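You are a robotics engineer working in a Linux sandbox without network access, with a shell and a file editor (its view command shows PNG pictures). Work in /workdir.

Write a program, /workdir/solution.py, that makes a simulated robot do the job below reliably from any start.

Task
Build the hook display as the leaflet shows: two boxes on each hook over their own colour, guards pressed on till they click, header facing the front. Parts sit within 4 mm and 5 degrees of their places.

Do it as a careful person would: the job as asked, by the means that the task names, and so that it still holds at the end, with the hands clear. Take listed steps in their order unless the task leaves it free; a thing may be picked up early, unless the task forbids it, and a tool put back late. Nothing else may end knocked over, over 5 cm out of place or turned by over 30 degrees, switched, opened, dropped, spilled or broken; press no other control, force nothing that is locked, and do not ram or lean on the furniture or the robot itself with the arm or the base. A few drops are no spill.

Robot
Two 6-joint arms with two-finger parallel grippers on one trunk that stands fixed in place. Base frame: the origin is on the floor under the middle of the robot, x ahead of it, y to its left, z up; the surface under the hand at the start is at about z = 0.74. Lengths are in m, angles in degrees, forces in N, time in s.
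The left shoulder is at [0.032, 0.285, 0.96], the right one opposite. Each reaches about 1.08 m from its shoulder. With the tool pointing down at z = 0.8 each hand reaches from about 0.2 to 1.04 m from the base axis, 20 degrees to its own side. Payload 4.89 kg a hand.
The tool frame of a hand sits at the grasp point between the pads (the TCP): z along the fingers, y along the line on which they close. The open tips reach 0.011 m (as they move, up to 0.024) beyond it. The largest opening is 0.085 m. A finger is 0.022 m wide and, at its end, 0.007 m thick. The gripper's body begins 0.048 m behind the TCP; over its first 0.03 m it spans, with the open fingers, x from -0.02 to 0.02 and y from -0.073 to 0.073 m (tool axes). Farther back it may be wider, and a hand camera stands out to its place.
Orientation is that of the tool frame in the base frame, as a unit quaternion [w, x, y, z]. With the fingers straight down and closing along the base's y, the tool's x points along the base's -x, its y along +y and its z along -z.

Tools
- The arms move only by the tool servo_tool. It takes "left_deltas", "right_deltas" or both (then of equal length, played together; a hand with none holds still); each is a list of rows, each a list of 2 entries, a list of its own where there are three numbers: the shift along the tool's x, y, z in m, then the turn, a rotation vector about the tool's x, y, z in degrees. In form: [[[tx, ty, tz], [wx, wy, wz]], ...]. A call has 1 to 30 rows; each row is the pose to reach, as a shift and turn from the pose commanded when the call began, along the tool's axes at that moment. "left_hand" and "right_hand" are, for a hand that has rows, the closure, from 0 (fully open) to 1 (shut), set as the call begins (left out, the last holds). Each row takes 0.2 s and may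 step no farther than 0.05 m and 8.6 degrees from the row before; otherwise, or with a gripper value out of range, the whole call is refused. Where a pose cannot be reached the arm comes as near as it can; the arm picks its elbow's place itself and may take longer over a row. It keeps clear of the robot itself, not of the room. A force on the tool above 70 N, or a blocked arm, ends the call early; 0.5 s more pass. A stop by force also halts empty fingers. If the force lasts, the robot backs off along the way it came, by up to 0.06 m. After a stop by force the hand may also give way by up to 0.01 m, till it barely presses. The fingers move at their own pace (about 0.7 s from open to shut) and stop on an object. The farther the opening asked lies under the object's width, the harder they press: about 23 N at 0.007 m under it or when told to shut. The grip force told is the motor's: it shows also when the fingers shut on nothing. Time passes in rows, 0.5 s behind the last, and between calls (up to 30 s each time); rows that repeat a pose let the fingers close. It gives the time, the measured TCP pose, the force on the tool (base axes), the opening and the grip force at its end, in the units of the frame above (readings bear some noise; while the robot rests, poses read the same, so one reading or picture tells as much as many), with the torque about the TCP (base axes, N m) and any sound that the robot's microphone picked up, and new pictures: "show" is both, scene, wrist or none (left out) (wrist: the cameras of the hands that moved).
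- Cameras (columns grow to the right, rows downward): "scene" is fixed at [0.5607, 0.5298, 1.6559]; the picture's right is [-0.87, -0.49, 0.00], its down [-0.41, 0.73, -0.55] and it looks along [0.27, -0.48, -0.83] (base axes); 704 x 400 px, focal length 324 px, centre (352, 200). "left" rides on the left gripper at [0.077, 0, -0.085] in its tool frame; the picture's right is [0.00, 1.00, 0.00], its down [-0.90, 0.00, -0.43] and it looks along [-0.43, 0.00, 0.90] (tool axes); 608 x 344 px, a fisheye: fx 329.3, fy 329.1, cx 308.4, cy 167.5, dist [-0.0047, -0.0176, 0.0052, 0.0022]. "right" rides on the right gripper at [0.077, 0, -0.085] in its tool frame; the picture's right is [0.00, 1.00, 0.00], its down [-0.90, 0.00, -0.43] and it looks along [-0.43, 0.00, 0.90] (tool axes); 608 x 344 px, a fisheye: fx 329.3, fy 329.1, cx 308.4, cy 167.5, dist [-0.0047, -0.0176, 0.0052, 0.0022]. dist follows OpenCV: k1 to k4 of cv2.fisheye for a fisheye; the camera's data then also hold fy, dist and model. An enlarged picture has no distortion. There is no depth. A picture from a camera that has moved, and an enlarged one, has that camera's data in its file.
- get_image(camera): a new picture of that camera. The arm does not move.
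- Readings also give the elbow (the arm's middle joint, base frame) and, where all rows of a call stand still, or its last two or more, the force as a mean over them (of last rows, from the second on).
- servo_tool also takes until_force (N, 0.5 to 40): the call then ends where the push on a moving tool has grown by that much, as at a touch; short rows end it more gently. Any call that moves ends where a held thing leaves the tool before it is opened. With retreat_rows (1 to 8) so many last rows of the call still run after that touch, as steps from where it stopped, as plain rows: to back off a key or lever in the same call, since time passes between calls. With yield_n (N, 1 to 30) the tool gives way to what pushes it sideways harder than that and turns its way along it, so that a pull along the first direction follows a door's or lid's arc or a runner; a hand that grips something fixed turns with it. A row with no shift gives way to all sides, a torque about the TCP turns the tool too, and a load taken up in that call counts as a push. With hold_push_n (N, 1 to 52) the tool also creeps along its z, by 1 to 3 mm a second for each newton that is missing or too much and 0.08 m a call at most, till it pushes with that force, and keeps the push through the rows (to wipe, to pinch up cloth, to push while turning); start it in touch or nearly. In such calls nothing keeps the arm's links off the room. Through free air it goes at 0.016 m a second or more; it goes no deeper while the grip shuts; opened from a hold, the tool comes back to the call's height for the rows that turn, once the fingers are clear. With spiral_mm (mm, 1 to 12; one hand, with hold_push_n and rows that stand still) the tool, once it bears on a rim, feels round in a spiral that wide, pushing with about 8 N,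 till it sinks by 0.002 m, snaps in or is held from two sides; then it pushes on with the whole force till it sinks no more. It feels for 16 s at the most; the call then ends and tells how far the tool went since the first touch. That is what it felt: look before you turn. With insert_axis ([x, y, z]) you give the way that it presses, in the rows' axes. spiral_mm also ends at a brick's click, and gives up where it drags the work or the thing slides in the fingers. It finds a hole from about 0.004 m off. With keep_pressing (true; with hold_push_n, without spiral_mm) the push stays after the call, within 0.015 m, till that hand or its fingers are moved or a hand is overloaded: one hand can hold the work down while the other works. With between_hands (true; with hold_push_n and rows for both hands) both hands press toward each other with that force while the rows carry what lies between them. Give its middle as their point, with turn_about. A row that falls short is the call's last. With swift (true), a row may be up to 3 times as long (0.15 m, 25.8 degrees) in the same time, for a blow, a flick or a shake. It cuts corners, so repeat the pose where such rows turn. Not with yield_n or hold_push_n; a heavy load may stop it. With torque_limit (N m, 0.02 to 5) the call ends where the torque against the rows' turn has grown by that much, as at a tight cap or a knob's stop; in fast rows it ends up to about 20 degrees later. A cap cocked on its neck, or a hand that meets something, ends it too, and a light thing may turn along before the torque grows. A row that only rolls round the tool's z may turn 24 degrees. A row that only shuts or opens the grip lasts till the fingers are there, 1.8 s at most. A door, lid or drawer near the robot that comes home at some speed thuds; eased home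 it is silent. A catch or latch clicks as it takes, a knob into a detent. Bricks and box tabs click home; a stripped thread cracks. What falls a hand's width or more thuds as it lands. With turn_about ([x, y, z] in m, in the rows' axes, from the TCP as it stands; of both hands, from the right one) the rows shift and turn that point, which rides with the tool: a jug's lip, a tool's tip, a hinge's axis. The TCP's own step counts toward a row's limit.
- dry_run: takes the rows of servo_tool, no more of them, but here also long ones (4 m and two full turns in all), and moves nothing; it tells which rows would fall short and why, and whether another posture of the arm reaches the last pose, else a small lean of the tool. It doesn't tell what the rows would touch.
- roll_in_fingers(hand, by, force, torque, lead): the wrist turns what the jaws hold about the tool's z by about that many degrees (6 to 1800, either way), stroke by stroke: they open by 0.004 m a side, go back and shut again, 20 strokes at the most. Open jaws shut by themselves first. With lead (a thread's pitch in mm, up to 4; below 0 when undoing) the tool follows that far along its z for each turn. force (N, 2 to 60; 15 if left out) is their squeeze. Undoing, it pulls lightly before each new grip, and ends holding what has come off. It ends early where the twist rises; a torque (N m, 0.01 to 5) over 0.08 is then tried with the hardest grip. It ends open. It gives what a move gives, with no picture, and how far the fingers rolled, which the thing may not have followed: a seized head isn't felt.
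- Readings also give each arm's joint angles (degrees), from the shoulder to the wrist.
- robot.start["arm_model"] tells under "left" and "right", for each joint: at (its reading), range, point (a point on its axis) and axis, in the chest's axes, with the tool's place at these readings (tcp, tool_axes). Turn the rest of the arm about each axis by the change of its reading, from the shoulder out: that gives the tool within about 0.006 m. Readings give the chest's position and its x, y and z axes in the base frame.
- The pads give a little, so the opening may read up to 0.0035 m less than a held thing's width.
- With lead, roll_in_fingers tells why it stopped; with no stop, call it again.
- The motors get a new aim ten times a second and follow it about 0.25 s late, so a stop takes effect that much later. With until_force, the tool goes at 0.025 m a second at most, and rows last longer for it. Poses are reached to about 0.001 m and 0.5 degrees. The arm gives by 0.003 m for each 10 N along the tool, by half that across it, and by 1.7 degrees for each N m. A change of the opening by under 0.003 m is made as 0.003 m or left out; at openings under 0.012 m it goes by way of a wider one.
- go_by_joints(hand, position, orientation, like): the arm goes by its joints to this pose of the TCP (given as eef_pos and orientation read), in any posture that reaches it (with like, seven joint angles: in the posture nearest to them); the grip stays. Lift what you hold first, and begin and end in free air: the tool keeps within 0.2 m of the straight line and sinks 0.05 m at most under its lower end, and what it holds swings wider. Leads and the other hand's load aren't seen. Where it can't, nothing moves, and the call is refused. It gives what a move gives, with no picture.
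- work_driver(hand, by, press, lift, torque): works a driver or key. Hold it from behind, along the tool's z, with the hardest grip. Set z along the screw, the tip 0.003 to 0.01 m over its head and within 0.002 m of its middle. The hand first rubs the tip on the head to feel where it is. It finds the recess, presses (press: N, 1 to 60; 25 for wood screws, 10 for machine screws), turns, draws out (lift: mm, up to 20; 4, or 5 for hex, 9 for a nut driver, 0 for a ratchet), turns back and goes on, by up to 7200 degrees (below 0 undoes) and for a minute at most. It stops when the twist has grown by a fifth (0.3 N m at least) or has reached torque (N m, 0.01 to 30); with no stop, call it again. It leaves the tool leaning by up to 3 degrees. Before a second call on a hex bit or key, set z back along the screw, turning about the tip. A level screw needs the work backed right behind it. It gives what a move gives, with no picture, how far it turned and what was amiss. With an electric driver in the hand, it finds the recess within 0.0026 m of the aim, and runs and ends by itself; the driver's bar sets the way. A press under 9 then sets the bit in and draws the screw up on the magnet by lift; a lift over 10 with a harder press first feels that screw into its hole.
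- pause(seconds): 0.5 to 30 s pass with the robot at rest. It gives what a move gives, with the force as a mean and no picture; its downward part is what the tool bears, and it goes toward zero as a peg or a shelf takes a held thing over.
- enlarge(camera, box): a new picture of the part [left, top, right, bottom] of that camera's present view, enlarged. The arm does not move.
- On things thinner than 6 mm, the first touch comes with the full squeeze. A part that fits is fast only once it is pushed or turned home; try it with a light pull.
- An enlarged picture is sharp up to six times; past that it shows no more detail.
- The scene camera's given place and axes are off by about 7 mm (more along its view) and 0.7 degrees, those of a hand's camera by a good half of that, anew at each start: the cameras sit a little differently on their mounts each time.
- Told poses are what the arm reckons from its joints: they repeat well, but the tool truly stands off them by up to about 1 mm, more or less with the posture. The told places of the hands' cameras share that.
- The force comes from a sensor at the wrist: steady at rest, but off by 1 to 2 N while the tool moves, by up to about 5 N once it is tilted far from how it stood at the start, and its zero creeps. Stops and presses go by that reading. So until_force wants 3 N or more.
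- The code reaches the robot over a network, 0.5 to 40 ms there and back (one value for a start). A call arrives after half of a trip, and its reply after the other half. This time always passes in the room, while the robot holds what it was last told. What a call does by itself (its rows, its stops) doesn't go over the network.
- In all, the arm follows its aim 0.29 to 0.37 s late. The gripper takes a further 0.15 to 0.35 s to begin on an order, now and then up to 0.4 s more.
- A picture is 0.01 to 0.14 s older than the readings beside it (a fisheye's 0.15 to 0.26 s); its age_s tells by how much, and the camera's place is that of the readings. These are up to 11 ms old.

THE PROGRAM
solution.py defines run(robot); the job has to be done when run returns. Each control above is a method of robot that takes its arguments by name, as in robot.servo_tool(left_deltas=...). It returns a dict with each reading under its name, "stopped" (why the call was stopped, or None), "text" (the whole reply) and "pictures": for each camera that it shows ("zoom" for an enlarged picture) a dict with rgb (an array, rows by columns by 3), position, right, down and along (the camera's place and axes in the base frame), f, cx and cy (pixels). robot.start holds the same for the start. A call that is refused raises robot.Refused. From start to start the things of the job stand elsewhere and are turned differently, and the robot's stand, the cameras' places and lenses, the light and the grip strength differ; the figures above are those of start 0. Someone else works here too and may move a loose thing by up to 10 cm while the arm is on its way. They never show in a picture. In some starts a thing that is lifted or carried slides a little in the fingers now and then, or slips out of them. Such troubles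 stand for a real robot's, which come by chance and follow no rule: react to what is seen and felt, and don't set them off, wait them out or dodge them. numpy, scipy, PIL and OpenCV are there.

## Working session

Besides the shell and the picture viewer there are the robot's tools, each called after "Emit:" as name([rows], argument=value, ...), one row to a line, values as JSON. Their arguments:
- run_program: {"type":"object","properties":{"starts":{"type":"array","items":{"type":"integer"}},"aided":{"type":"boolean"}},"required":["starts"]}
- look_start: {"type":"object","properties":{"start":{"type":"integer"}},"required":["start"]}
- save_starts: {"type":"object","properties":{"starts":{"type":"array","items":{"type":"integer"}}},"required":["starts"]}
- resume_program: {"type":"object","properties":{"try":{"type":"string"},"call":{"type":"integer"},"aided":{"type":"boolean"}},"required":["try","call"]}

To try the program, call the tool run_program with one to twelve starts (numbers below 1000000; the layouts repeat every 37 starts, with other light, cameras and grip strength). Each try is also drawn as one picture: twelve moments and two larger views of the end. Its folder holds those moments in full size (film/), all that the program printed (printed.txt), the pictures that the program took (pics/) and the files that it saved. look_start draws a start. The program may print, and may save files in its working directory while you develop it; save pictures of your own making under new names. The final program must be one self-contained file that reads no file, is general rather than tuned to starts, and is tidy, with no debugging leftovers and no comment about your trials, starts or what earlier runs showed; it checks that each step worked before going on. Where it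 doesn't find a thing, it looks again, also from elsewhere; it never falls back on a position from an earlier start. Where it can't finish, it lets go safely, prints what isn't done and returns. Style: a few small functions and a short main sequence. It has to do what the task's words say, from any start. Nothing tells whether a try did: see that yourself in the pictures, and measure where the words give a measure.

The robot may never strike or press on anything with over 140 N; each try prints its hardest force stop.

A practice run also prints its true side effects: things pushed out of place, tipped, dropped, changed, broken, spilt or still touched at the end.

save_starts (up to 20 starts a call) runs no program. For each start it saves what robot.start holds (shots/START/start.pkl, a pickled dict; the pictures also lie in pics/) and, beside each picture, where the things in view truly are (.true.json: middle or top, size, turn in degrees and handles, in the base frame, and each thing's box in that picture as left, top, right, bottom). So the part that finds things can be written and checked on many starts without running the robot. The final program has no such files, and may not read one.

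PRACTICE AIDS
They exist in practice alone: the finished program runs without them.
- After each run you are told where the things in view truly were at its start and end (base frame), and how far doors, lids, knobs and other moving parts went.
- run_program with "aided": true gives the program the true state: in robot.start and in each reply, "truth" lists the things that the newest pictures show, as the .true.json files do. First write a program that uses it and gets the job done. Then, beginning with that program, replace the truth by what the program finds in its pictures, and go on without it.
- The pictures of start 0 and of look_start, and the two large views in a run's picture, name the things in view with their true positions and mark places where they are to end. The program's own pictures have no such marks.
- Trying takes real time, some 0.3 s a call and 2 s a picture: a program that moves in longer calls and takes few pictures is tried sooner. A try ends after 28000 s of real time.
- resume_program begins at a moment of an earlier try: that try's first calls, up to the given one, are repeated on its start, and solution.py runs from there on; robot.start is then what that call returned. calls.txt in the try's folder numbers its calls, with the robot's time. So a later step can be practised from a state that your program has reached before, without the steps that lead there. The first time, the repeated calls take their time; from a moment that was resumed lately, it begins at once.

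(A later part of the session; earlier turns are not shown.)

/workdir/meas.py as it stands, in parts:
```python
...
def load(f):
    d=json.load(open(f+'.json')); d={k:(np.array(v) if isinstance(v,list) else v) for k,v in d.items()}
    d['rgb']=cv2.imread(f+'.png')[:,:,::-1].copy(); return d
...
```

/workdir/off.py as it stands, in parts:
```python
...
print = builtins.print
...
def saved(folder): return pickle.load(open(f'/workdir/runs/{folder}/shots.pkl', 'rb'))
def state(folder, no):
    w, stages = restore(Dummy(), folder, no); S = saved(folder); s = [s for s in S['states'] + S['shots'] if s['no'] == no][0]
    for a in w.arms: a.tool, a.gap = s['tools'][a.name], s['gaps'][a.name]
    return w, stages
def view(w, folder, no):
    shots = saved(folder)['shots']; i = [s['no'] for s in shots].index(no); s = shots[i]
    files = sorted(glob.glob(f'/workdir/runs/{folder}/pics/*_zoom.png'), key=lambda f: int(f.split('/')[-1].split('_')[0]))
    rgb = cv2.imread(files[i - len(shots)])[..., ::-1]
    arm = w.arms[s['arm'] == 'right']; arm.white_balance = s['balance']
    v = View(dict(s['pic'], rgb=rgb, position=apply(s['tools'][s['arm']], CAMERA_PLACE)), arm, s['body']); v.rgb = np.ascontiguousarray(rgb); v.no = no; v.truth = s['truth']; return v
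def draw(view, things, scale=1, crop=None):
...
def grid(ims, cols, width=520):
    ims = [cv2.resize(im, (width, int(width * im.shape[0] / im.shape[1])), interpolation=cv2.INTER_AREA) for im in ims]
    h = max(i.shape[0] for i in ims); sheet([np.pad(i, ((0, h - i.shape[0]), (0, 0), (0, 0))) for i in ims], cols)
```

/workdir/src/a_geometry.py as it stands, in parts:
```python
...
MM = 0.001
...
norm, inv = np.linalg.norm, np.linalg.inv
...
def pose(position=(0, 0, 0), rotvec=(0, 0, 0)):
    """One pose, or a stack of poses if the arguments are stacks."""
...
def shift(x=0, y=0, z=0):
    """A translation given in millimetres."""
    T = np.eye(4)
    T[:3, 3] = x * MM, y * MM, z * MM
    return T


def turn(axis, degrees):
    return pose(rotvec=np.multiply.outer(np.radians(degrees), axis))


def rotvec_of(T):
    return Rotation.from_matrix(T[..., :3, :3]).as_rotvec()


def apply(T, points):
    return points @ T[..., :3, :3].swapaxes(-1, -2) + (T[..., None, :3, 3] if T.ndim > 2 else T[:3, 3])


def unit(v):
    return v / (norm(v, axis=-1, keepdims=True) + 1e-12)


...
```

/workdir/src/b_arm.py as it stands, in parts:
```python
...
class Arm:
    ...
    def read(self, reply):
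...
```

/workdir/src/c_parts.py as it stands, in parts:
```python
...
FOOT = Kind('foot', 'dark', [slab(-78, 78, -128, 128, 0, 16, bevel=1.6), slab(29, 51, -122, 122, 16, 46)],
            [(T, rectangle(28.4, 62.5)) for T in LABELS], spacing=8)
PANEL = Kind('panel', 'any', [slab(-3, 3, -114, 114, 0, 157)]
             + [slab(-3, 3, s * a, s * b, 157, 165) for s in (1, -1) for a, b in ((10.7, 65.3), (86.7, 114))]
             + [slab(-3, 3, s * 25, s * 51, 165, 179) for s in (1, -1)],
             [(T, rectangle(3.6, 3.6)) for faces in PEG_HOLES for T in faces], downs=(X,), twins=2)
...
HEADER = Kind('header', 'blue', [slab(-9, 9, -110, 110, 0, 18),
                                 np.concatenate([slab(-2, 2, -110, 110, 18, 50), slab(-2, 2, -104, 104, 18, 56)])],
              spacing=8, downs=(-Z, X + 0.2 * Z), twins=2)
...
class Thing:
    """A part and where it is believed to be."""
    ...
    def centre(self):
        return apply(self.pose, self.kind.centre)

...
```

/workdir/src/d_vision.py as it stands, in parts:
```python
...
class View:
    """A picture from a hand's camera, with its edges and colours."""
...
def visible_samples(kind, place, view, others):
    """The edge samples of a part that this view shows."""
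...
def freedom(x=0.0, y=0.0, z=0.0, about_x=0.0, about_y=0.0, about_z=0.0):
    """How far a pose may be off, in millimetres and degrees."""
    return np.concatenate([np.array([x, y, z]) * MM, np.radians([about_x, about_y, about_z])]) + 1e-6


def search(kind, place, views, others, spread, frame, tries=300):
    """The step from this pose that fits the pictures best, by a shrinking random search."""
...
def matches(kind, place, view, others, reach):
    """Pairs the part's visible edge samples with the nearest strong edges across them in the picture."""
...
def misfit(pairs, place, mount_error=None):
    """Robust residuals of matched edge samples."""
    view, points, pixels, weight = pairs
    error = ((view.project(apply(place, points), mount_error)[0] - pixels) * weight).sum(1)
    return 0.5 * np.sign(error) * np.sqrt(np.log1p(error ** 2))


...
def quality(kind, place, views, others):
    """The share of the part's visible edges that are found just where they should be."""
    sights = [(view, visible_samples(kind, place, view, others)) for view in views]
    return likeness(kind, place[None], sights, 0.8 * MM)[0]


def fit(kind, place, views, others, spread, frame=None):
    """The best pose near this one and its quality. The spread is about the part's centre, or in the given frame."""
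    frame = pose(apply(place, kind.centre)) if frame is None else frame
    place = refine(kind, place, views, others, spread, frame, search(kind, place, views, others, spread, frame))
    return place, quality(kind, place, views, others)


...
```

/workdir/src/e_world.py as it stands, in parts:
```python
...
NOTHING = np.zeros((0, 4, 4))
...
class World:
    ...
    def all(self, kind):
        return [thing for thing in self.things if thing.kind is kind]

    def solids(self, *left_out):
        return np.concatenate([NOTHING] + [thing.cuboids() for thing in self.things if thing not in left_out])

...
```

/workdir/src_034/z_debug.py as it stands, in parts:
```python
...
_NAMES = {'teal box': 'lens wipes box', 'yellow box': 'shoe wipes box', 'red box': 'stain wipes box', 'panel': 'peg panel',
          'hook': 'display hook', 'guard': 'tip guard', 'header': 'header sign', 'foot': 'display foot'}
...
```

```bash
cd /workdir && cat > t6.py <<'E'
exec(open('/workdir/off.py').read())
np.set_printoptions(precision=2, suppress=True, linewidth=200)
U=np.array([1e3]*3+[57.3]*3)
def true_things(w,truth):
    """things of the world standing on the table, put at their true poses"""
    out=[]
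    for t in w.things:
        T=[q for q in truth or [] if q['name']==_NAMES.get(t.kind.name,t.kind.name)]
        if not T or t.kind.colour=='any' or (t.on_display and t.kind is not FOOT) or any(a.held is t for a in w.arms): continue
        q=min(T,key=lambda q:norm(t.centre()-q['centre']))
        if norm(t.centre()-q['centre'])>.008 or q['tilt']>0.5 or t.pose[2,2]<.99: continue
        yaw=np.degrees(np.arctan2(t.pose[1,0],t.pose[0,0])); y=q['yaw']+90; y+=180*round((yaw-y)/180)
        out.append((t,pose(q['centre'])@turn(Z,y)@pose(-t.kind.centre)))
    return out
def collect(folder):
    S=saved(folder); data={'left':[],'right':[]}
    for s in S['shots']:
        if s['no']<=S['states'][0]['no']: continue
        w,st=state(folder,s['no']); v=view(w,folder,s['no'])
        for t,T in true_things(w,s['truth']):
            if len(visible_samples(t.kind,T,v,w.solids(t)))<25: continue
            seen,q=fit(t.kind,T,[v],w.solids(t),freedom(4,4,4,.5,.5,1))
            if q>.65 and (m:=matches(t.kind,seen,v,w.solids(t),MM)): data[s['arm']].append((m,T,norm(t.centre()-v.told[:3,3]),s['no'],t.kind.name))
    return w,data
if __name__=='__main__':
  for folder in sys.argv[1:]:
    w,data=collect(folder)
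    for a in w.arms:
        D=data[a.name]
        r=least_squares(lambda e:np.concatenate([misfit(m,T,e/U) for m,T,*_ in D]),a.mount_error*U)
        e=r.x/U
        P=np.array([apply(inv(a.mount),np.array([0,0,z])) for z in (0.02,0.1,0.2)])
        d=(apply(pose(a.mount_error[:3],a.mount_error[3:]),P)-apply(pose(e[:3],e[3:]),P))*1e3
        print(folder,a.name,len(D),'used',a.mount_error*U,'best',r.x,'off at TCP+20/100/200',*np.round(d,1))
E
python3 t6.py 037_start31 & python3 t6.py 037_start27 & python3 t6.py 034_start57 & python3 t6.py 034_start23 & python3 t6.py 034_start20 & wait; nproc
```

```text
037_start27 left 63 used [ 2.31 -0.06 11.06  0.08 -0.26  0.11] best [ 1.7   0.64 11.    0.13 -0.12  0.18] off at TCP+20/100/200 [ 0.3 -0.6  0. ] [ 0.1 -0.5  0.1] [-0.1 -0.4  0.1]
037_start27 right 54 used [-3.16 -3.31  2.58  0.11 -0.04  0.17] best [-3.24 -3.46  2.06  0.07 -0.03  0.23] off at TCP+20/100/200 [0.1 0.1 0.5] [ 0.  -0.   0.5] [-0.  -0.1  0.5]
034_start57 left 81 used [ 0.72  2.22 -6.06 -0.22 -0.07  0.18] best [ 0.18  2.48 -6.38 -0.12  0.03  0.26] off at TCP+20/100/200 [ 0.4 -0.   0.3] [0.2 0.1 0.3] [-0.   0.2  0.4]
034_start57 right 60 used [-6.01  1.1   5.28  0.21 -0.29 -0.1 ] best [-5.83  1.09  4.6   0.18 -0.3  -0.09] off at TCP+20/100/200 [-0.1 -0.1  0.7] [-0.1 -0.1  0.7] [-0.1 -0.1  0.6]
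037_start31 left 89 used [ 2.03  2.08  2.8   0.71  0.04 -0.65] best [-0.37  1.34  3.83  0.63  0.36 -0.21] off at TCP+20/100/200 [ 1.9  0.5 -1. ] [ 1.2  0.4 -1. ] [ 0.4  0.3 -1.1]
037_start31 right 93 used [ 0.51  1.72 -4.86  0.08  0.18 -0.02] best [ 0.99  0.64 -5.36 -0.07  0.19 -0.08] off at TCP+20/100/200 [-0.5  0.8  0.6] [-0.5  0.6  0.5] [-0.4  0.4  0.4]
2
```

```bash
cd /workdir && cat > t7.py <<'E'
exec(open('/workdir/off.py').read())
np.set_printoptions(precision=2, suppress=True, linewidth=200)
U=np.array([1e3]*3+[57.3]*3)
folder='037_start31'; S=saved(folder); n0=S['states'][0]['no']
w,st=state(folder,n0); foot=w.all(FOOT)[0]
T=pose([.845,-.1,.74]); print('foot est',(foot.pose[:3,3]-T[:3,3])*1e3,np.degrees(rotvec_of(foot.pose)))
best={'left':np.array([-0.37,1.34,3.83,0.63,0.36,-0.21])/U,'right':np.array([0.99,0.64,-5.36,-0.07,0.19,-0.08])/U}
V=[view(w,folder,s['no']) for s in S['shots'] if s['no']<=n0]
for s in S['shots']:
    if s['no']<=n0: print(s['no'],s['arm'],s['errors'][s['arm']]*U)
ims=[]
for v in V:
    used=v.arm.mount_error; o=w.solids(foot)
    seen,q=fit(FOOT,foot.pose,[v],o,freedom(7,7,6,.5,.5,1)); m=matches(FOOT,seen,v,o,MM)
    qu=quality(FOOT,foot.pose,[v],o)
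    v.arm.mount_error=best[v.arm.name]; qb=quality(FOOT,T,[v],o); v.arm.mount_error=used
    print(v.no,v.arm.name,'dist %.2f'%norm(v.told[:3,3]-foot.centre()),'q free %.2f used %.2f best %.2f'%(q,qu,qb),'n',m and len(m[1]),(seen[:3,3]-foot.pose[:3,3])*1e3,np.degrees(rotvec_of(seen@inv(foot.pose))))
    if v.arm.name=='left': ims.append(draw(v,[Thing(FOOT,seen)]))
grid(ims,3,500)
E
python3 t7.py
```

```text
foot est [ 0.22 -0.25 -0.  ] [-0.   -0.    0.09]
4 right [0. 0. 0. 0. 0. 0.]
8 left [0. 0. 0. 0. 0. 0.]
10 left [0. 0. 0. 0. 0. 0.]
12 left [0. 0. 0. 0. 0. 0.]
15 right [0. 0. 0. 0. 0. 0.]
17 right [0. 0. 0. 0. 0. 0.]
19 right [0. 0. 0. 0. 0. 0.]
22 right [ 1.06  1.58 -5.4   0.05  0.16 -0.16]
24 right [ 1.06  1.58 -5.4   0.05  0.16 -0.16]
27 right [ 1.06  1.58 -5.4   0.05  0.16 -0.16]
30 left [-0.88  1.07  1.92  0.53  0.31 -0.4 ]
32 left [-0.88  1.07  1.92  0.53  0.31 -0.4 ]
35 left [-0.88  1.07  1.92  0.53  0.31 -0.4 ]
4 right dist 0.43 q free 0.97 used 0.97 best 0.97 n 228 [ 0.42  0.05 -1.16] [ 0.09 -0.18 -0.11]
8 left dist 0.49 q free 0.93 used 0.93 best 0.84 n 234 [-0.3   1.6   1.53] [-0.03  0.28  0.22]
10 left dist 0.56 q free 0.95 used 0.95 best 0.93 n 225 [-0.14 -0.64 -1.12] [-0.08  0.35  0.06]
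12 left dist 0.41 q free 0.89 used 0.91 best 0.84 n 215 [-1.35  0.56  1.22] [-0.06 -0.09  0.08]
15 right dist 0.49 q free 0.95 used 0.95 best 0.95 n 234 [ 0.35  0.32 -0.47] [ 0.02 -0.   -0.15]
17 right dist 0.56 q free 0.94 used 0.93 best 0.94 n 230 [ 0.32  1.25 -1.07] [ 0.05  0.1  -0.07]
19 right dist 0.41 q free 0.89 used 0.90 best 0.89 n 202 [-0.22  0.07  0.06] [ 0.11 -0.18  0.06]
22 right dist 0.26 q free 0.97 used 0.96 best 0.96 n 176 [ 0.35 -0.03 -0.2 ] [-0.02 -0.35 -0.06]
24 right dist 0.25 q free 0.94 used 0.93 best 0.94 n 162 [0.31 0.09 0.21] [-0.08 -0.45 -0.1 ]
27 right dist 0.24 q free 0.94 used 0.93 best 0.68 n 164 [ 0.67  0.04 -0.49] [-0.05 -0.09 -0.1 ]
30 left dist 0.26 q free 0.96 used 0.95 best 0.88 n 174 [-0.77  0.02  0.87] [-0.04 -0.19  0.14]
32 left dist 0.25 q free 0.95 used 0.96 best 0.85 n 158 [-0.54 -0.13  0.57] [ 0.05 -0.3   0.03]
35 left dist 0.24 q free 0.91 used 0.30 best 0.37 n 161 [-3.65 -0.2  -0.61] [0.01 0.03 0.17]
```

View /workdir/v/m.png

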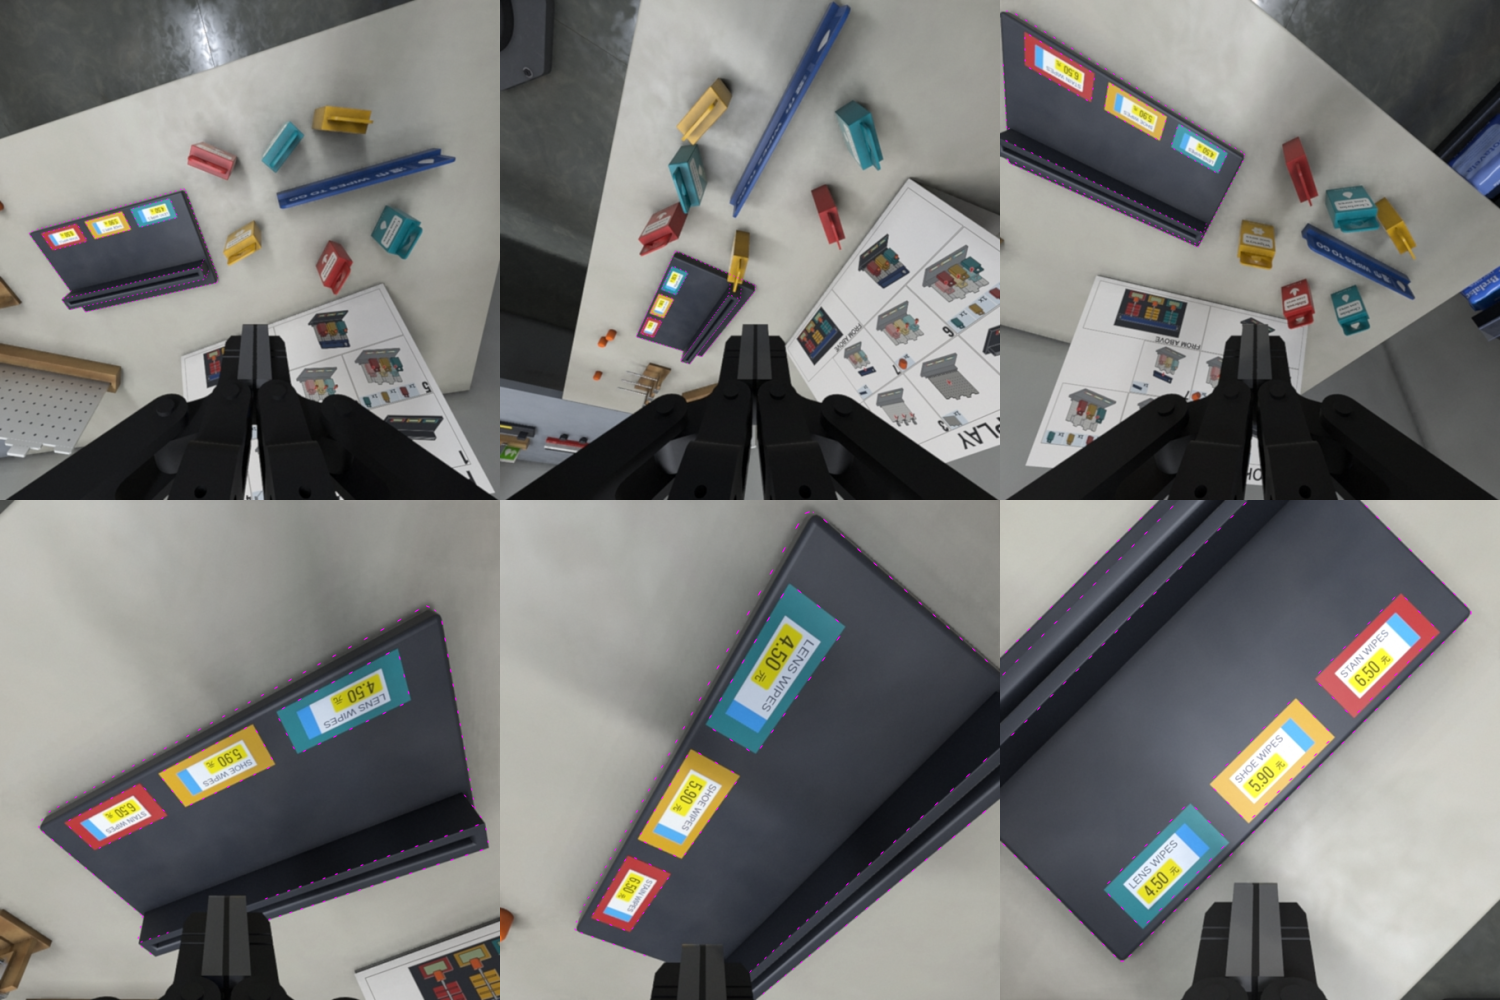

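```bash
cd /workdir && mkdir -p /tmp/cal && cat > t8.py <<'E'
src=open('/workdir/t6.py').read().split("if __name__")[0]; exec(src)
def light(m):
    v,p,px,wt=m; return dict(told=v.told,f=v.f,middle=v.middle,arm=v.arm.name,p=p,px=px,wt=wt)
for folder in sys.argv[1:]:
    try:
        S=saved(folder); n0=S['states'][0]['no']; assert n0<50 and S['shots'][-1]['truth']
        w,st=state(folder,n0); foot=w.all(FOOT)[0]
        V=[view(w,folder,s['no']) for s in S['shots'] if s['no']<=n0][1:]
        survey=[]
        for v in V:
            seen,q=fit(FOOT,foot.pose,[v],w.solids(foot),freedom(7,7,6,.5,.5,1))
            if q>.4: survey.append(light(matches(FOOT,seen,v,w.solids(foot),MM)))
        first={a:[s for s in S['shots'] if s['no']<=n0][-1]['errors'][a] for a in ('left','right')}
        used={a.name:a.mount_error for a in w.arms}; start=foot.pose
        S['shots'][:]=S['shots']
        _,data=collect(folder)
        later=[(light(m),T,d,no,name) for a in data for m,T,d,no,name in data[a]]
        pickle.dump(dict(survey=survey,first=first,used=used,foot=start,later=later),open(f'/tmp/cal/{folder}.pkl','wb'))
    except Exception as e: print(folder,'skipped',repr(e)[:60])
    saved.cache_clear()
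E
python3 - <<'E' > /tmp/cal/list
import glob,os
seen=set()
for f in sorted(glob.glob('/workdir/runs/*/shots.pkl'))[::-1]:
    d=f.split('/')[-2]; s=d.split('start')[1]
    if d>='022' and s not in seen and len(glob.glob(f'/workdir/runs/{d}/pics/*zoom.png'))>70: seen.add(s); print(d)
E
wc -l < /tmp/cal/list; time (head -30 /tmp/cal/list | OMP_NUM_THREADS=1 timeout 560 xargs -P2 -n1 python3 t8.py); ls /tmp/cal | wc -l
```

```text
37
034_start57 skipped AssertionError()
034_start23 skipped AssertionError()
034_start20 skipped AssertionError()
9
real	9m20.274s
user	3m4.198s
sys	0m7.731s
```

```bash
cd /workdir; cmp solution.py final_035.py && echo "solution.py = validated version"; ls /tmp/cal; pgrep -af t8.py | head -3; uptime; free -g | head -2
```

```text
solution.py = validated version
030_start112.pkl
030_start115.pkl
030_start120.pkl
030_start56.pkl
030_start92.pkl
030_start93.pkl
037_start27.pkl
037_start31.pkl
list
 02:07:30 up 1 day, 12:13,  0 users,  load average: 0.00, 0.28, 0.90
               total        used        free      shared  buff/cache   available
Mem:               3           0           3           0           0           3
```

```bash
cd /workdir && cat > t9.py <<'E'
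exec(open('/workdir/src/a_geometry.py').read())
import pickle,glob,sys
np.set_printoptions(precision=2, suppress=True, linewidth=200)
def freedom(x=0.0,y=0.0,z=0.0,about_x=0.0,about_y=0.0,about_z=0.0): return np.concatenate([np.array([x,y,z])*MM,np.radians([about_x,about_y,about_z])])+1e-6
def nudged(place,steps,frame): return frame@pose(steps[...,:3],steps[...,3:])@inv(frame)@place
def err(m,place,e):
    l=apply(inv(m['told']@pose(e[:3],e[3:]))@place,m['p']); s=np.maximum(l[:,2],.01)/m['f']
    d=l[:,:2]/s[:,None]+m['middle']-m['px']; return (d*m['wt']).sum(1),(d*unit(m['wt'])).sum(1)*s
rob=lambda e:0.5*np.sign(e)*np.sqrt(np.log1p(e**2))
def solve(D,loss,sway,x0=None):
    S=D['survey']; spread=np.concatenate([freedom(30,30,about_z=10)]+[freedom(4,4,6,.4,.4,.4)]*2+[sway]*len(S)*(sway is not None))
    def res(v):
        st=(v*spread).reshape(-1,6); place=nudged(D['foot'],st[0],D['foot'])
        return np.concatenate([v]+[loss(err(m,place if sway is None else nudged(place,st[3+i],place),st[1+(m['arm']=='right')])[0]) for i,m in enumerate(S)])
    x=least_squares(res,np.zeros(len(spread)) if x0 is None else x0,max_nfev=15).x; st=(x*spread).reshape(-1,6)
    return dict(left=st[1],right=st[2]),x
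def score(D,E):
    out=[]
    for a in E:
        r=[np.sqrt(np.mean(np.clip(err(m,T,E[a])[1]*1e3,-6,6)**2)) for m,T,d,no,name in D['later'] if m['arm']==a and d<.36]
        out.append(np.mean(r))
    return out
lin=lambda e:0.4*e
tab={}
for f in sorted(glob.glob('/tmp/cal/*.pkl')):
    D=pickle.load(open(f,'rb'))
    V={'used':D['used'],'linear':solve(D,lin,None)[0],'lin+shift':solve(D,lin,freedom(.6,.6,.6))[0],'lin+sway':solve(D,lin,freedom(.6,.6,.6,.1,.1,.1))[0]}
    print(f[9:-4].ljust(13),*['%s %.2f %.2f |'%(k,*score(D,E)) for k,E in V.items()],flush=True)
    for k,E in V.items(): tab.setdefault(k,[]).extend(score(D,E))
for k,v in tab.items(): print(k,'mean %.3f max %.2f'%(np.mean(v),max(v)))
E
time OMP_NUM_THREADS=1 timeout 500 python3 t9.py
```

```text
030_start112  used 0.95 0.61 | linear 0.94 0.61 | lin+shift 0.83 0.67 | lin+sway 0.83 0.67 |
030_start115  used 0.78 0.68 | linear 0.83 0.68 | lin+shift 0.76 0.70 | lin+sway 0.77 0.70 |
030_start120  used 0.80 0.80 | linear 0.78 0.81 | lin+shift 0.73 0.86 | lin+sway 0.73 0.87 |
030_start56   used 1.29 0.78 | linear 1.29 0.78 | lin+shift 1.24 0.82 | lin+sway 1.25 0.82 |
030_start92   used 0.75 0.56 | linear 0.74 0.57 | lin+shift 0.72 0.61 | lin+sway 0.71 0.59 |
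030_start93   used 0.84 0.74 | linear 0.81 0.71 | lin+shift 0.82 0.69 | lin+sway 0.83 0.69 |
037_start27   used 0.78 0.59 | linear 0.77 0.57 | lin+shift 0.74 0.57 | lin+sway 0.75 0.57 |
037_start31   used 1.65 0.83 | linear 1.58 0.83 | lin+shift 1.42 0.78 | lin+sway 1.44 0.78 |
used mean 0.841 max 1.65
linear mean 0.831 max 1.58
lin+shift mean 0.809 max 1.42
lin+sway mean 0.813 max 1.44
real	0m7.910s
user	0m7.643s
sys	0m0.161s
```

```bash
cd /workdir && cat > t10.py <<'E'
exec(open('/workdir/t9.py').read().split("lin=lambda")[0])
U=np.array([1e3]*3+[57.3]*3)
for f in sorted(glob.glob('/tmp/cal/*.pkl')):
    D=pickle.load(open(f,'rb')); E={}
    for a in ('left','right'):
        L=[x for x in D['later'] if x[0]['arm']==a and x[2]<.36]
        E[a]=least_squares(lambda e:np.concatenate([np.clip(err(m,T,e/U)[1]*1e3,-6,6)/np.sqrt(len(m['p'])) for m,T,*_ in L]),D['used'][a]*U,max_nfev=10).x/U
    print(f[9:-4].ljust(13),'used %.2f %.2f'%tuple(score(D,D['used'])),'oracle %.2f %.2f'%tuple(score(D,E)))
    if '31' in f[-8:]:
        rows={}
        for m,T,d,no,name in D['later']:
            if m['arm']=='left' and d<.36:
                s=least_squares(lambda t:np.concatenate([err(m,pose(t*MM)@T,E['left'])[1]*1e3,t*.7]),np.zeros(3)).x
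                C=m['told']; rows.setdefault(no,[C[:3,3],np.degrees(np.arctan2(C[1,1],C[0,1])),np.degrees(np.arccos(-C[2,2])),[]])[3].append(s)
        for no,(p,yaw,tilt,s) in list(rows.items())[:26]: print(no,p,'image-down azimuth %4.0f tilt %2.0f'%(yaw,tilt),'off',np.round(np.mean(s,0),1))
E
OMP_NUM_THREADS=1 timeout 500 python3 t10.py
```

```text
030_start112  used 0.95 0.61 oracle 0.77 0.56
030_start115  used 0.78 0.68 oracle 0.66 0.61
030_start120  used 0.80 0.80 oracle 0.70 0.63
030_start56   used 1.29 0.78 oracle 0.98 0.59
030_start92   used 0.75 0.56 oracle 0.70 0.50
030_start93   used 0.84 0.74 oracle 0.74 0.56
037_start27   used 0.78 0.59 oracle 0.68 0.51
037_start31   used 1.65 0.83 oracle 1.14 0.68
116 [0.82 0.19 0.91] image-down azimuth   62 tilt 51 off [-0.5  0.4 -1.1]
125 [ 0.67 -0.02  0.91] image-down azimuth    0 tilt 52 off [-0.6 -0.9 -1.3]
136 [0.82 0.09 0.97] image-down azimuth -162 tilt  9 off [-1.   0.1 -1.4]
145 [ 0.78 -0.1   0.98] image-down azimuth -180 tilt 11 off [-2.3 -0.3 -1.4]
159 [0.87 0.36 1.11] image-down azimuth  -90 tilt 44 off [-1.2 -1.7 -1. ]
161 [0.59 0.27 1.05] image-down azimuth  -30 tilt 56 off [-0.1 -1.1 -1.2]
187 [ 0.71 -0.12  1.05] image-down azimuth   15 tilt 32 off [-1.2 -0.3  0.2]
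189 [0.76 0.12 0.98] image-down azimuth  -74 tilt 56 off [-2.3 -0.7 -1.1]
212 [0.83 0.08 0.89] image-down azimuth   57 tilt 60 off [-0.   1.4 -1. ]
231 [0.64 0.09 0.96] image-down azimuth   37 tilt 46 off [-0.   0.7 -1.2]
250 [0.56 0.31 0.83] image-down azimuth  -20 tilt 81 off [ 1.  -1.6 -0.7]
268 [0.61 0.18 0.89] image-down azimuth  -34 tilt 60 off [ 0.4 -1.6 -0.3]
309 [ 0.77 -0.03  1.03] image-down azimuth    0 tilt 47 off [-0.5 -0.3 -0.3]
375 [ 0.89 -0.08  1.11] image-down azimuth   90 tilt 20 off [-1.3 -0.4 -1.3]
380 [ 0.89 -0.09  1.11] image-down azimuth   91 tilt 19 off [-1.1 -0.7 -1.6]
385 [ 0.89 -0.09  1.11] image-down azimuth   91 tilt 19 off [-1.  -0.3 -1.7]
390 [ 0.89 -0.09  1.11] image-down azimuth   92 tilt 19 off [-1.3 -0.7 -1.7]
395 [ 0.89 -0.09  1.11] image-down azimuth   91 tilt 19 off [-1.4 -0.7 -1.7]
400 [ 0.89 -0.09  1.11] image-down azimuth   92 tilt 18 off [-1.3 -0.7 -1.7]
442 [0.78 0.16 1.05] image-down azimuth   75 tilt 32 off [-0.   2.5 -3.4]
471 [0.59 0.27 1.05] image-down azimuth  -30 tilt 56 off [ 1.3 -1.1 -1.6]
498 [0.59 0.4  0.93] image-down azimuth  -30 tilt 68 off [ 0.8 -1.5 -1.4]
503 [0.81 0.44 0.85] image-down azimuth  -89 tilt 70 off [-0.8 -3.  -0.6]
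```

```bash
cd /workdir && ls runs/036_start31/pics | head -4; python3 - <<'E'
import glob,json
d='/workdir/runs/036_start31/'
calls=[l.split() for l in open(d+'calls.txt')]
en=[(int(c[0]),float(c[1])) for c in calls if c[3]=='enlarge']
f=sorted(glob.glob(d+'pics/*_zoom.png'),key=lambda f:int(f.split('/')[-1].split('_')[0]))
print(len(en),len(f))
out=[]
for (no,t),p in zip(en,f[-len(en):]):
    if 700<t<1260: out.append('%d@%.0f'%(no,t))
print(' '.join(out))
print(open(f[5][:-4]+'.json').read()[:400])
E
```

```text
000_left.json
000_left.png
000_right.json
000_right.png
207 207
339@711 340@712 349@724 350@724 354@731 355@731 364@745 365@745 369@750 370@750 373@761 375@767 377@771 381@780 384@787 386@790 389@797 391@801 394@809 396@813 401@831 402@831 411@843 412@843 416@850 417@850 426@864 427@864 430@875 439@891 440@891 453@912 454@912 457@921 467@939 468@939 479@959 480@959 483@966 493@986 494@986 507@1009 515@1024 517@1027 519@1032 523@1041 525@1044 527@1049 530@1057 532@1061 535@1069 537@1073 540@1085 542@1090 545@1102 547@1105 552@1124 553@1124 562@1138 563@1138 568@1151 569@1151 578@1164 579@1164 583@1172 584@1172 593@1185 594@1185 597@1195 606@1211 607@1211 618@1230 619@1230 622@1238 632@1258 633@1258
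{"position": [0.7502, -0.5294, 1.1142], "right": [-0.8673, 0.4978, 0.0007], "down": [0.3589, 0.6245, 0.6937], "along": [0.3448, 0.6019, -0.7202], "f": 328.3, "cx": 312.3, "cy": 351.8, "age_s": 0.19}
```

```bash
cd /workdir && cat > t11.py <<'E'
exec(open('/workdir/off.py').read())
d='/workdir/runs/036_start31/'
en=[(int(c[0]),float(c[1])) for c in map(str.split,open(d+'calls.txt')) if c[3]=='enlarge']
f=sorted(glob.glob(d+'pics/*_zoom.png'),key=lambda f:int(f.split('/')[-1].split('_')[0]))
S=saved('037_start31'); w,st=state('037_start31',S['states'][-1]['no']); foot=w.all(FOOT)[0]
P={no:p for (no,t),p in zip(en,f)}
def V(no):
    j=json.load(open(P[no][:-4]+'.json')); rgb=cv2.imread(P[no])[...,::-1]
    v=View(dict(j,rgb=rgb,position=np.array(j['position'])),w.arms[0],NOTHING); v.rgb=np.ascontiguousarray(rgb); return v
if len(sys.argv)>1:
    ims=[]
    for no in map(int,sys.argv[1:]):
        im=V(no).rgb.copy(); cv2.putText(im,str(no),(8,50),0,1.8,(255,0,0),3); ims.append(im)
    grid(ims,4,380)
else:
    out=[]; panel=w.all(PANEL)[0]; o=w.solids(panel,*w.all(HEADER))
    for no,t in en:
        if 520<t<1260:
            v=V(no); best=(0,)
            for a in w.arms:
                v.arm=a; T,q=fit(PANEL,shift(x=2)@panel.pose,[v],o,freedom(4,2,1.5,0,.5,.7),panel.pose)
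                best=max(best,(q,a.name[0],apply(T,PANEL.centre)[0]*1e3))
            out.append('%d@%.0f'%(no,t)+(' %.1f'%best[2] if best[0]>.72 else ' -'))
    print(' | '.join(out))
E
OMP_NUM_THREADS=1 timeout 550 python3 t11.py
```

```text
259@528 - | 260@528 - | 265@536 882.7 | 266@536 885.1 | 270@554 - | 280@572 883.3 | 281@572 - | 294@596 - | 302@611 887.9 | 304@614 - | 306@619 885.8 | 310@628 888.7 | 312@631 - | 314@636 888.0 | 317@645 888.1 | 319@649 889.5 | 322@657 886.3 | 324@661 886.5 | 327@672 - | 329@678 - | 332@688 - | 334@693 - | 339@711 885.3 | 340@712 888.5 | 349@724 885.1 | 350@724 888.8 | 354@731 885.4 | 355@731 889.5 | 364@745 885.2 | 365@745 889.5 | 369@750 - | 370@750 888.7 | 373@761 885.6 | 375@767 878.4 | 377@771 - | 381@780 887.5 | 384@787 885.2 | 386@790 - | 389@797 888.2 | 391@801 889.5 | 394@809 885.9 | 396@813 886.3 | 401@831 884.6 | 402@831 887.4 | 411@843 885.2 | 412@843 887.5 | 416@850 885.2 | 417@850 889.2 | 426@864 885.2 | 427@864 889.1 | 430@875 - | 439@891 885.0 | 440@891 - | 453@912 885.9 | 454@912 - | 457@921 - | 467@939 885.6 | 468@939 - | 479@959 878.9 | 480@959 890.4 | 483@966 - | 493@986 885.2 | 494@986 - | 507@1009 - | 515@1024 890.4 | 517@1027 - | 519@1032 888.3 | 523@1041 890.3 | 525@1044 - | 527@1049 890.2 | 530@1057 890.1 | 532@1061 892.1 | 535@1069 888.6 | 537@1073 888.5 | 540@1085 - | 542@1090 - | 545@1102 - | 547@1105 - | 552@1124 888.1 | 553@1124 890.8 | 562@1138 888.0 | 563@1138 890.8 | 568@1151 887.9 | 569@1151 890.4 | 578@1164 887.7 | 579@1164 890.6 | 583@1172 888.8 | 584@1172 891.0 | 593@1185 888.8 | 594@1185 891.1 | 597@1195 - | 606@1211 887.6 | 607@1211 - | 618@1230 887.5 | 619@1230 - | 622@1238 886.3 | 632@1258 - | 633@1258 891.3
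```

```bash
cd /workdir && python3 t11.py 280 281 294 270 493 494 507 483; sed -n '281,295p;494,508p' runs/036_start31/calls.txt | awk '{printf "%s@%s ",$1,$2}'; echo; grep -h -B1 -A3 " backstop" runs/037_start31/log.txt | cut -c1-110; grep -h "refit guard" runs/037_start31/log.txt | cut -c1-130 | head -9
```

```text
281@572.5 282@574.1 283@578.3 284@579.6 285@582.2 286@583.3 287@585.0 288@585.8 289@586.6 290@588.9 291@590.4 292@592.4 293@596.3 294@596.3 295@597.5 494@985.7 495@987.4 496@991.4 497@992.6 498@995.3 499@996.3 500@998.0 501@998.9 502@999.7 503@1002.0 504@1003.2 505@1005.2 506@1009.3 507@1009.3 508@1010.5 
299 614s      at [0.2 0.3 0.1] [0.3 1.  3.1] [786.9 -24.6 882. ]
303 624s    backstop left 10 [-0.8  0.2  1.4]
304 625s    heard:  snap
304 625s      at [-5.   0.6  1.3] [-17.5  -1.2   4.6] [814.7 -24.  884. ]
304 625s    open right [814.7 -24.  884. ] [-17.5  -1.2   4.6]
--
325 664s      at [ 0.2 -0.  -0.4] [0.  0.5 3.3] [ 786.6 -100.1  883.5]
329 673s    backstop left 60 [-1.8  0.9  1.7]
330 675s    heard:  snap
330 675s      at [-5.4  0.3  0.4] [-17.2  -0.5   4.7] [814.  -99.7 884.6]
330 675s    open right [814.  -99.7 884.6] [-17.2  -0.5   4.7]
--
351 709s      at [ 1.2  0.2 -1.7] [ 0.2 -0.1  3.1] [ 788.  -176.6  881.9]
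355 718s    backstop left 112 [-2.7 -0.1  3. ]
356 720s    heard:  snap
356 720s      at [-5.4  0.4  0.2] [-17.3  -1.3   3.8] [ 814.4 -176.2  884.2]
356 720s    open right [ 814.4 -176.2  884.2] [-17.3  -1.3   3.8]
287 593s    refit guard [287] q 0.90 ok [ 0.5 -0.  -0. ] [-0.1 -0.   0.1] E [ 0.9 -0.  -0. ] tilt 0
298 613s    refit guard [297, 298] q 0.71 ok [-1.9 -0.7  0.2] [-0.1 -1.1  0.1] E [ 0.  -1.2  0.4] tilt 92
310 633s    refit guard [309, 310] q 0.77 ok [-0.2  0.9 -0.2] [-0.1 -0.2 -0.1] E [ 0.5  0.4 -0.2] tilt 92
313 643s    refit guard [313] q 0.76 ok [ 0.3  0.4 -0. ] [ 0.1  0.  -0. ] E [ 0.7  0.4 -0. ] tilt 0
324 662s    refit guard [323, 324] q 0.47 ok [-2.5 -0.3 -0.7] [-0.   0.2  0. ] E [-1.2 -0.9  0.3] tilt 90
336 682s    refit guard [335, 336] q 0.88 ok [-0.3 -0.1 -1.6] [ 0.1 -0.1 -0.1] E [ 0.3 -0.9 -0.4] tilt 92
339 688s    refit guard [339] q 0.74 ok [ 0.4  0.  -0. ] [ 0.1 -0.  -0. ] E [ 0.7 -0.4 -0. ] tilt 0
350 707s    refit guard [349, 350] q 0.47 ok [-2.1 -0.4 -0.8] [-0.2 -0.   0.1] E [-0.5 -0.8 -0.1] tilt 91
362 726s    refit guard [361, 362] q 0.90 ok [-0.4  0.1 -1.4] [-0.1 -0.4 -0.6] E [-0.9 -0.1 -0.4] tilt 92
```

View /workdir/v/m.png

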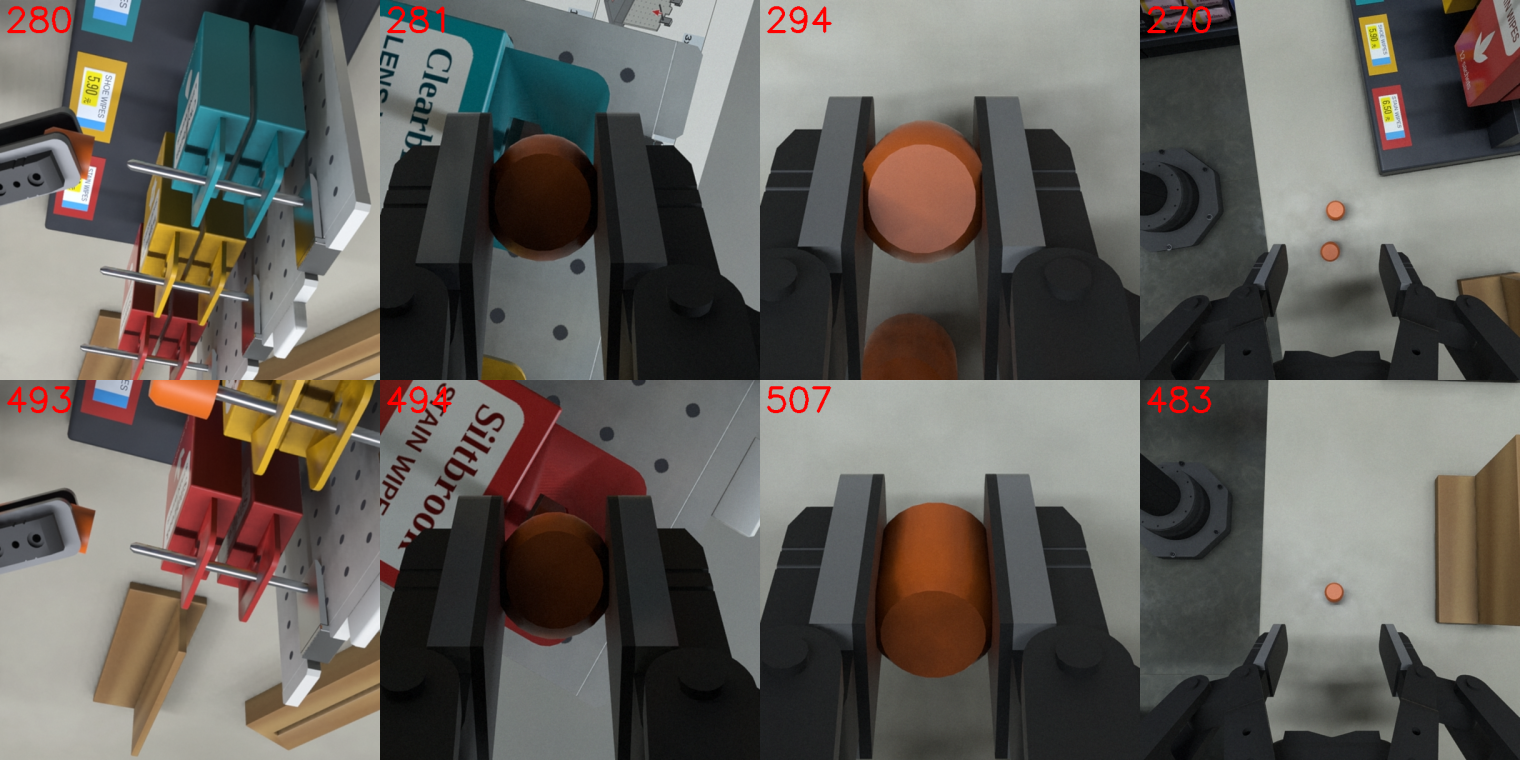

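```bash
cd /workdir && cat > t12.py <<'E'
import glob,re,numpy as np
np.set_printoptions(precision=2,suppress=True,linewidth=200)
vec=lambda s:[np.array(v.split(),float) for v in re.findall(r'\[([-\d. ]+)\]',s)]
rows=[];heads=[]
for f in sorted(glob.glob('runs/0[23]*/log.txt')):
    if f<'runs/024': continue
    L=open(f).read().split('\n')
    for i,l in enumerate(L):
        if ' backstop ' in l and 'refit guard' in L[i-2] and ' E [' in L[i-2] and ' at ' in L[i-1]:
            E=vec(L[i-2].split(' E ')[1])[0]; off,_,p=vec(L[i-1])
            true=p-E; y=true[1]; y0=min((a+b for a in(0,-50,-100,-150) for b in (76.4,0.5,-75.6)),key=lambda c:abs(c-y))
            rows.append((y-y0,true[2]-883.2,off[1],off[2],-E[1],-E[2],float(re.search(r'q ([\d.]+)',L[i-2])[1]),'left' in l,f[5:-8]))
R=np.array([r[:8] for r in rows],float); ok=np.abs(R[:,:2]).max(1)<6; R=R[ok]
print(len(R),'true miss y,z | servo y,z | -E y,z'); print('mean',R[:,:6].mean(0)); print('sd  ',R[:,:6].std(0))
print('aim error mean',(R[:,:2]-R[:,2:4]-R[:,4:6]).mean(0),'sd',(R[:,:2]-R[:,2:4]-R[:,4:6]).std(0))
d=np.hypot(R[:,0],R[:,1]); print('radial percentiles 50/90/99/max',np.percentile(d,[50,90,99,100]))
d=np.hypot(*(R[:,:2]-R[:,:2].mean(0)).T); print('without bias',np.percentile(d,[50,90,99,100]))
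E
python3 t12.py; grep -l "did not click" runs/0[23]*/log.txt runs/0[23]*/printed.txt | tr '\n' ' '; echo; grep -c "header met" runs/0[23]*/log.txt | grep -v ":0" | tr '\n' ' '
```

```text
77 true miss y,z | servo y,z | -E y,z
mean [-0.03 -0.68 -0.04  0.01  0.05 -0.31]
sd   [1.04 1.11 0.41 0.63 0.83 0.59]
aim error mean [-0.05 -0.38] sd [1.06 0.54]
radial percentiles 50/90/99/max [1.3  2.86 3.45 3.52]
without bias [1.04 2.64 3.56 3.69]
runs/036_start31/printed.txt 
runs/037_start31/log.txt:7 
```

```bash
cd /workdir && cmp solution.py final_035.py && cmp solution.py runs/036_start31/solution.py && echo "clean, validated file in place"; ls runs | grep -E "start(1030|2001|3005|4010|5012|6005)$" | wc -l
```

```text
clean, validated file in place
0
```

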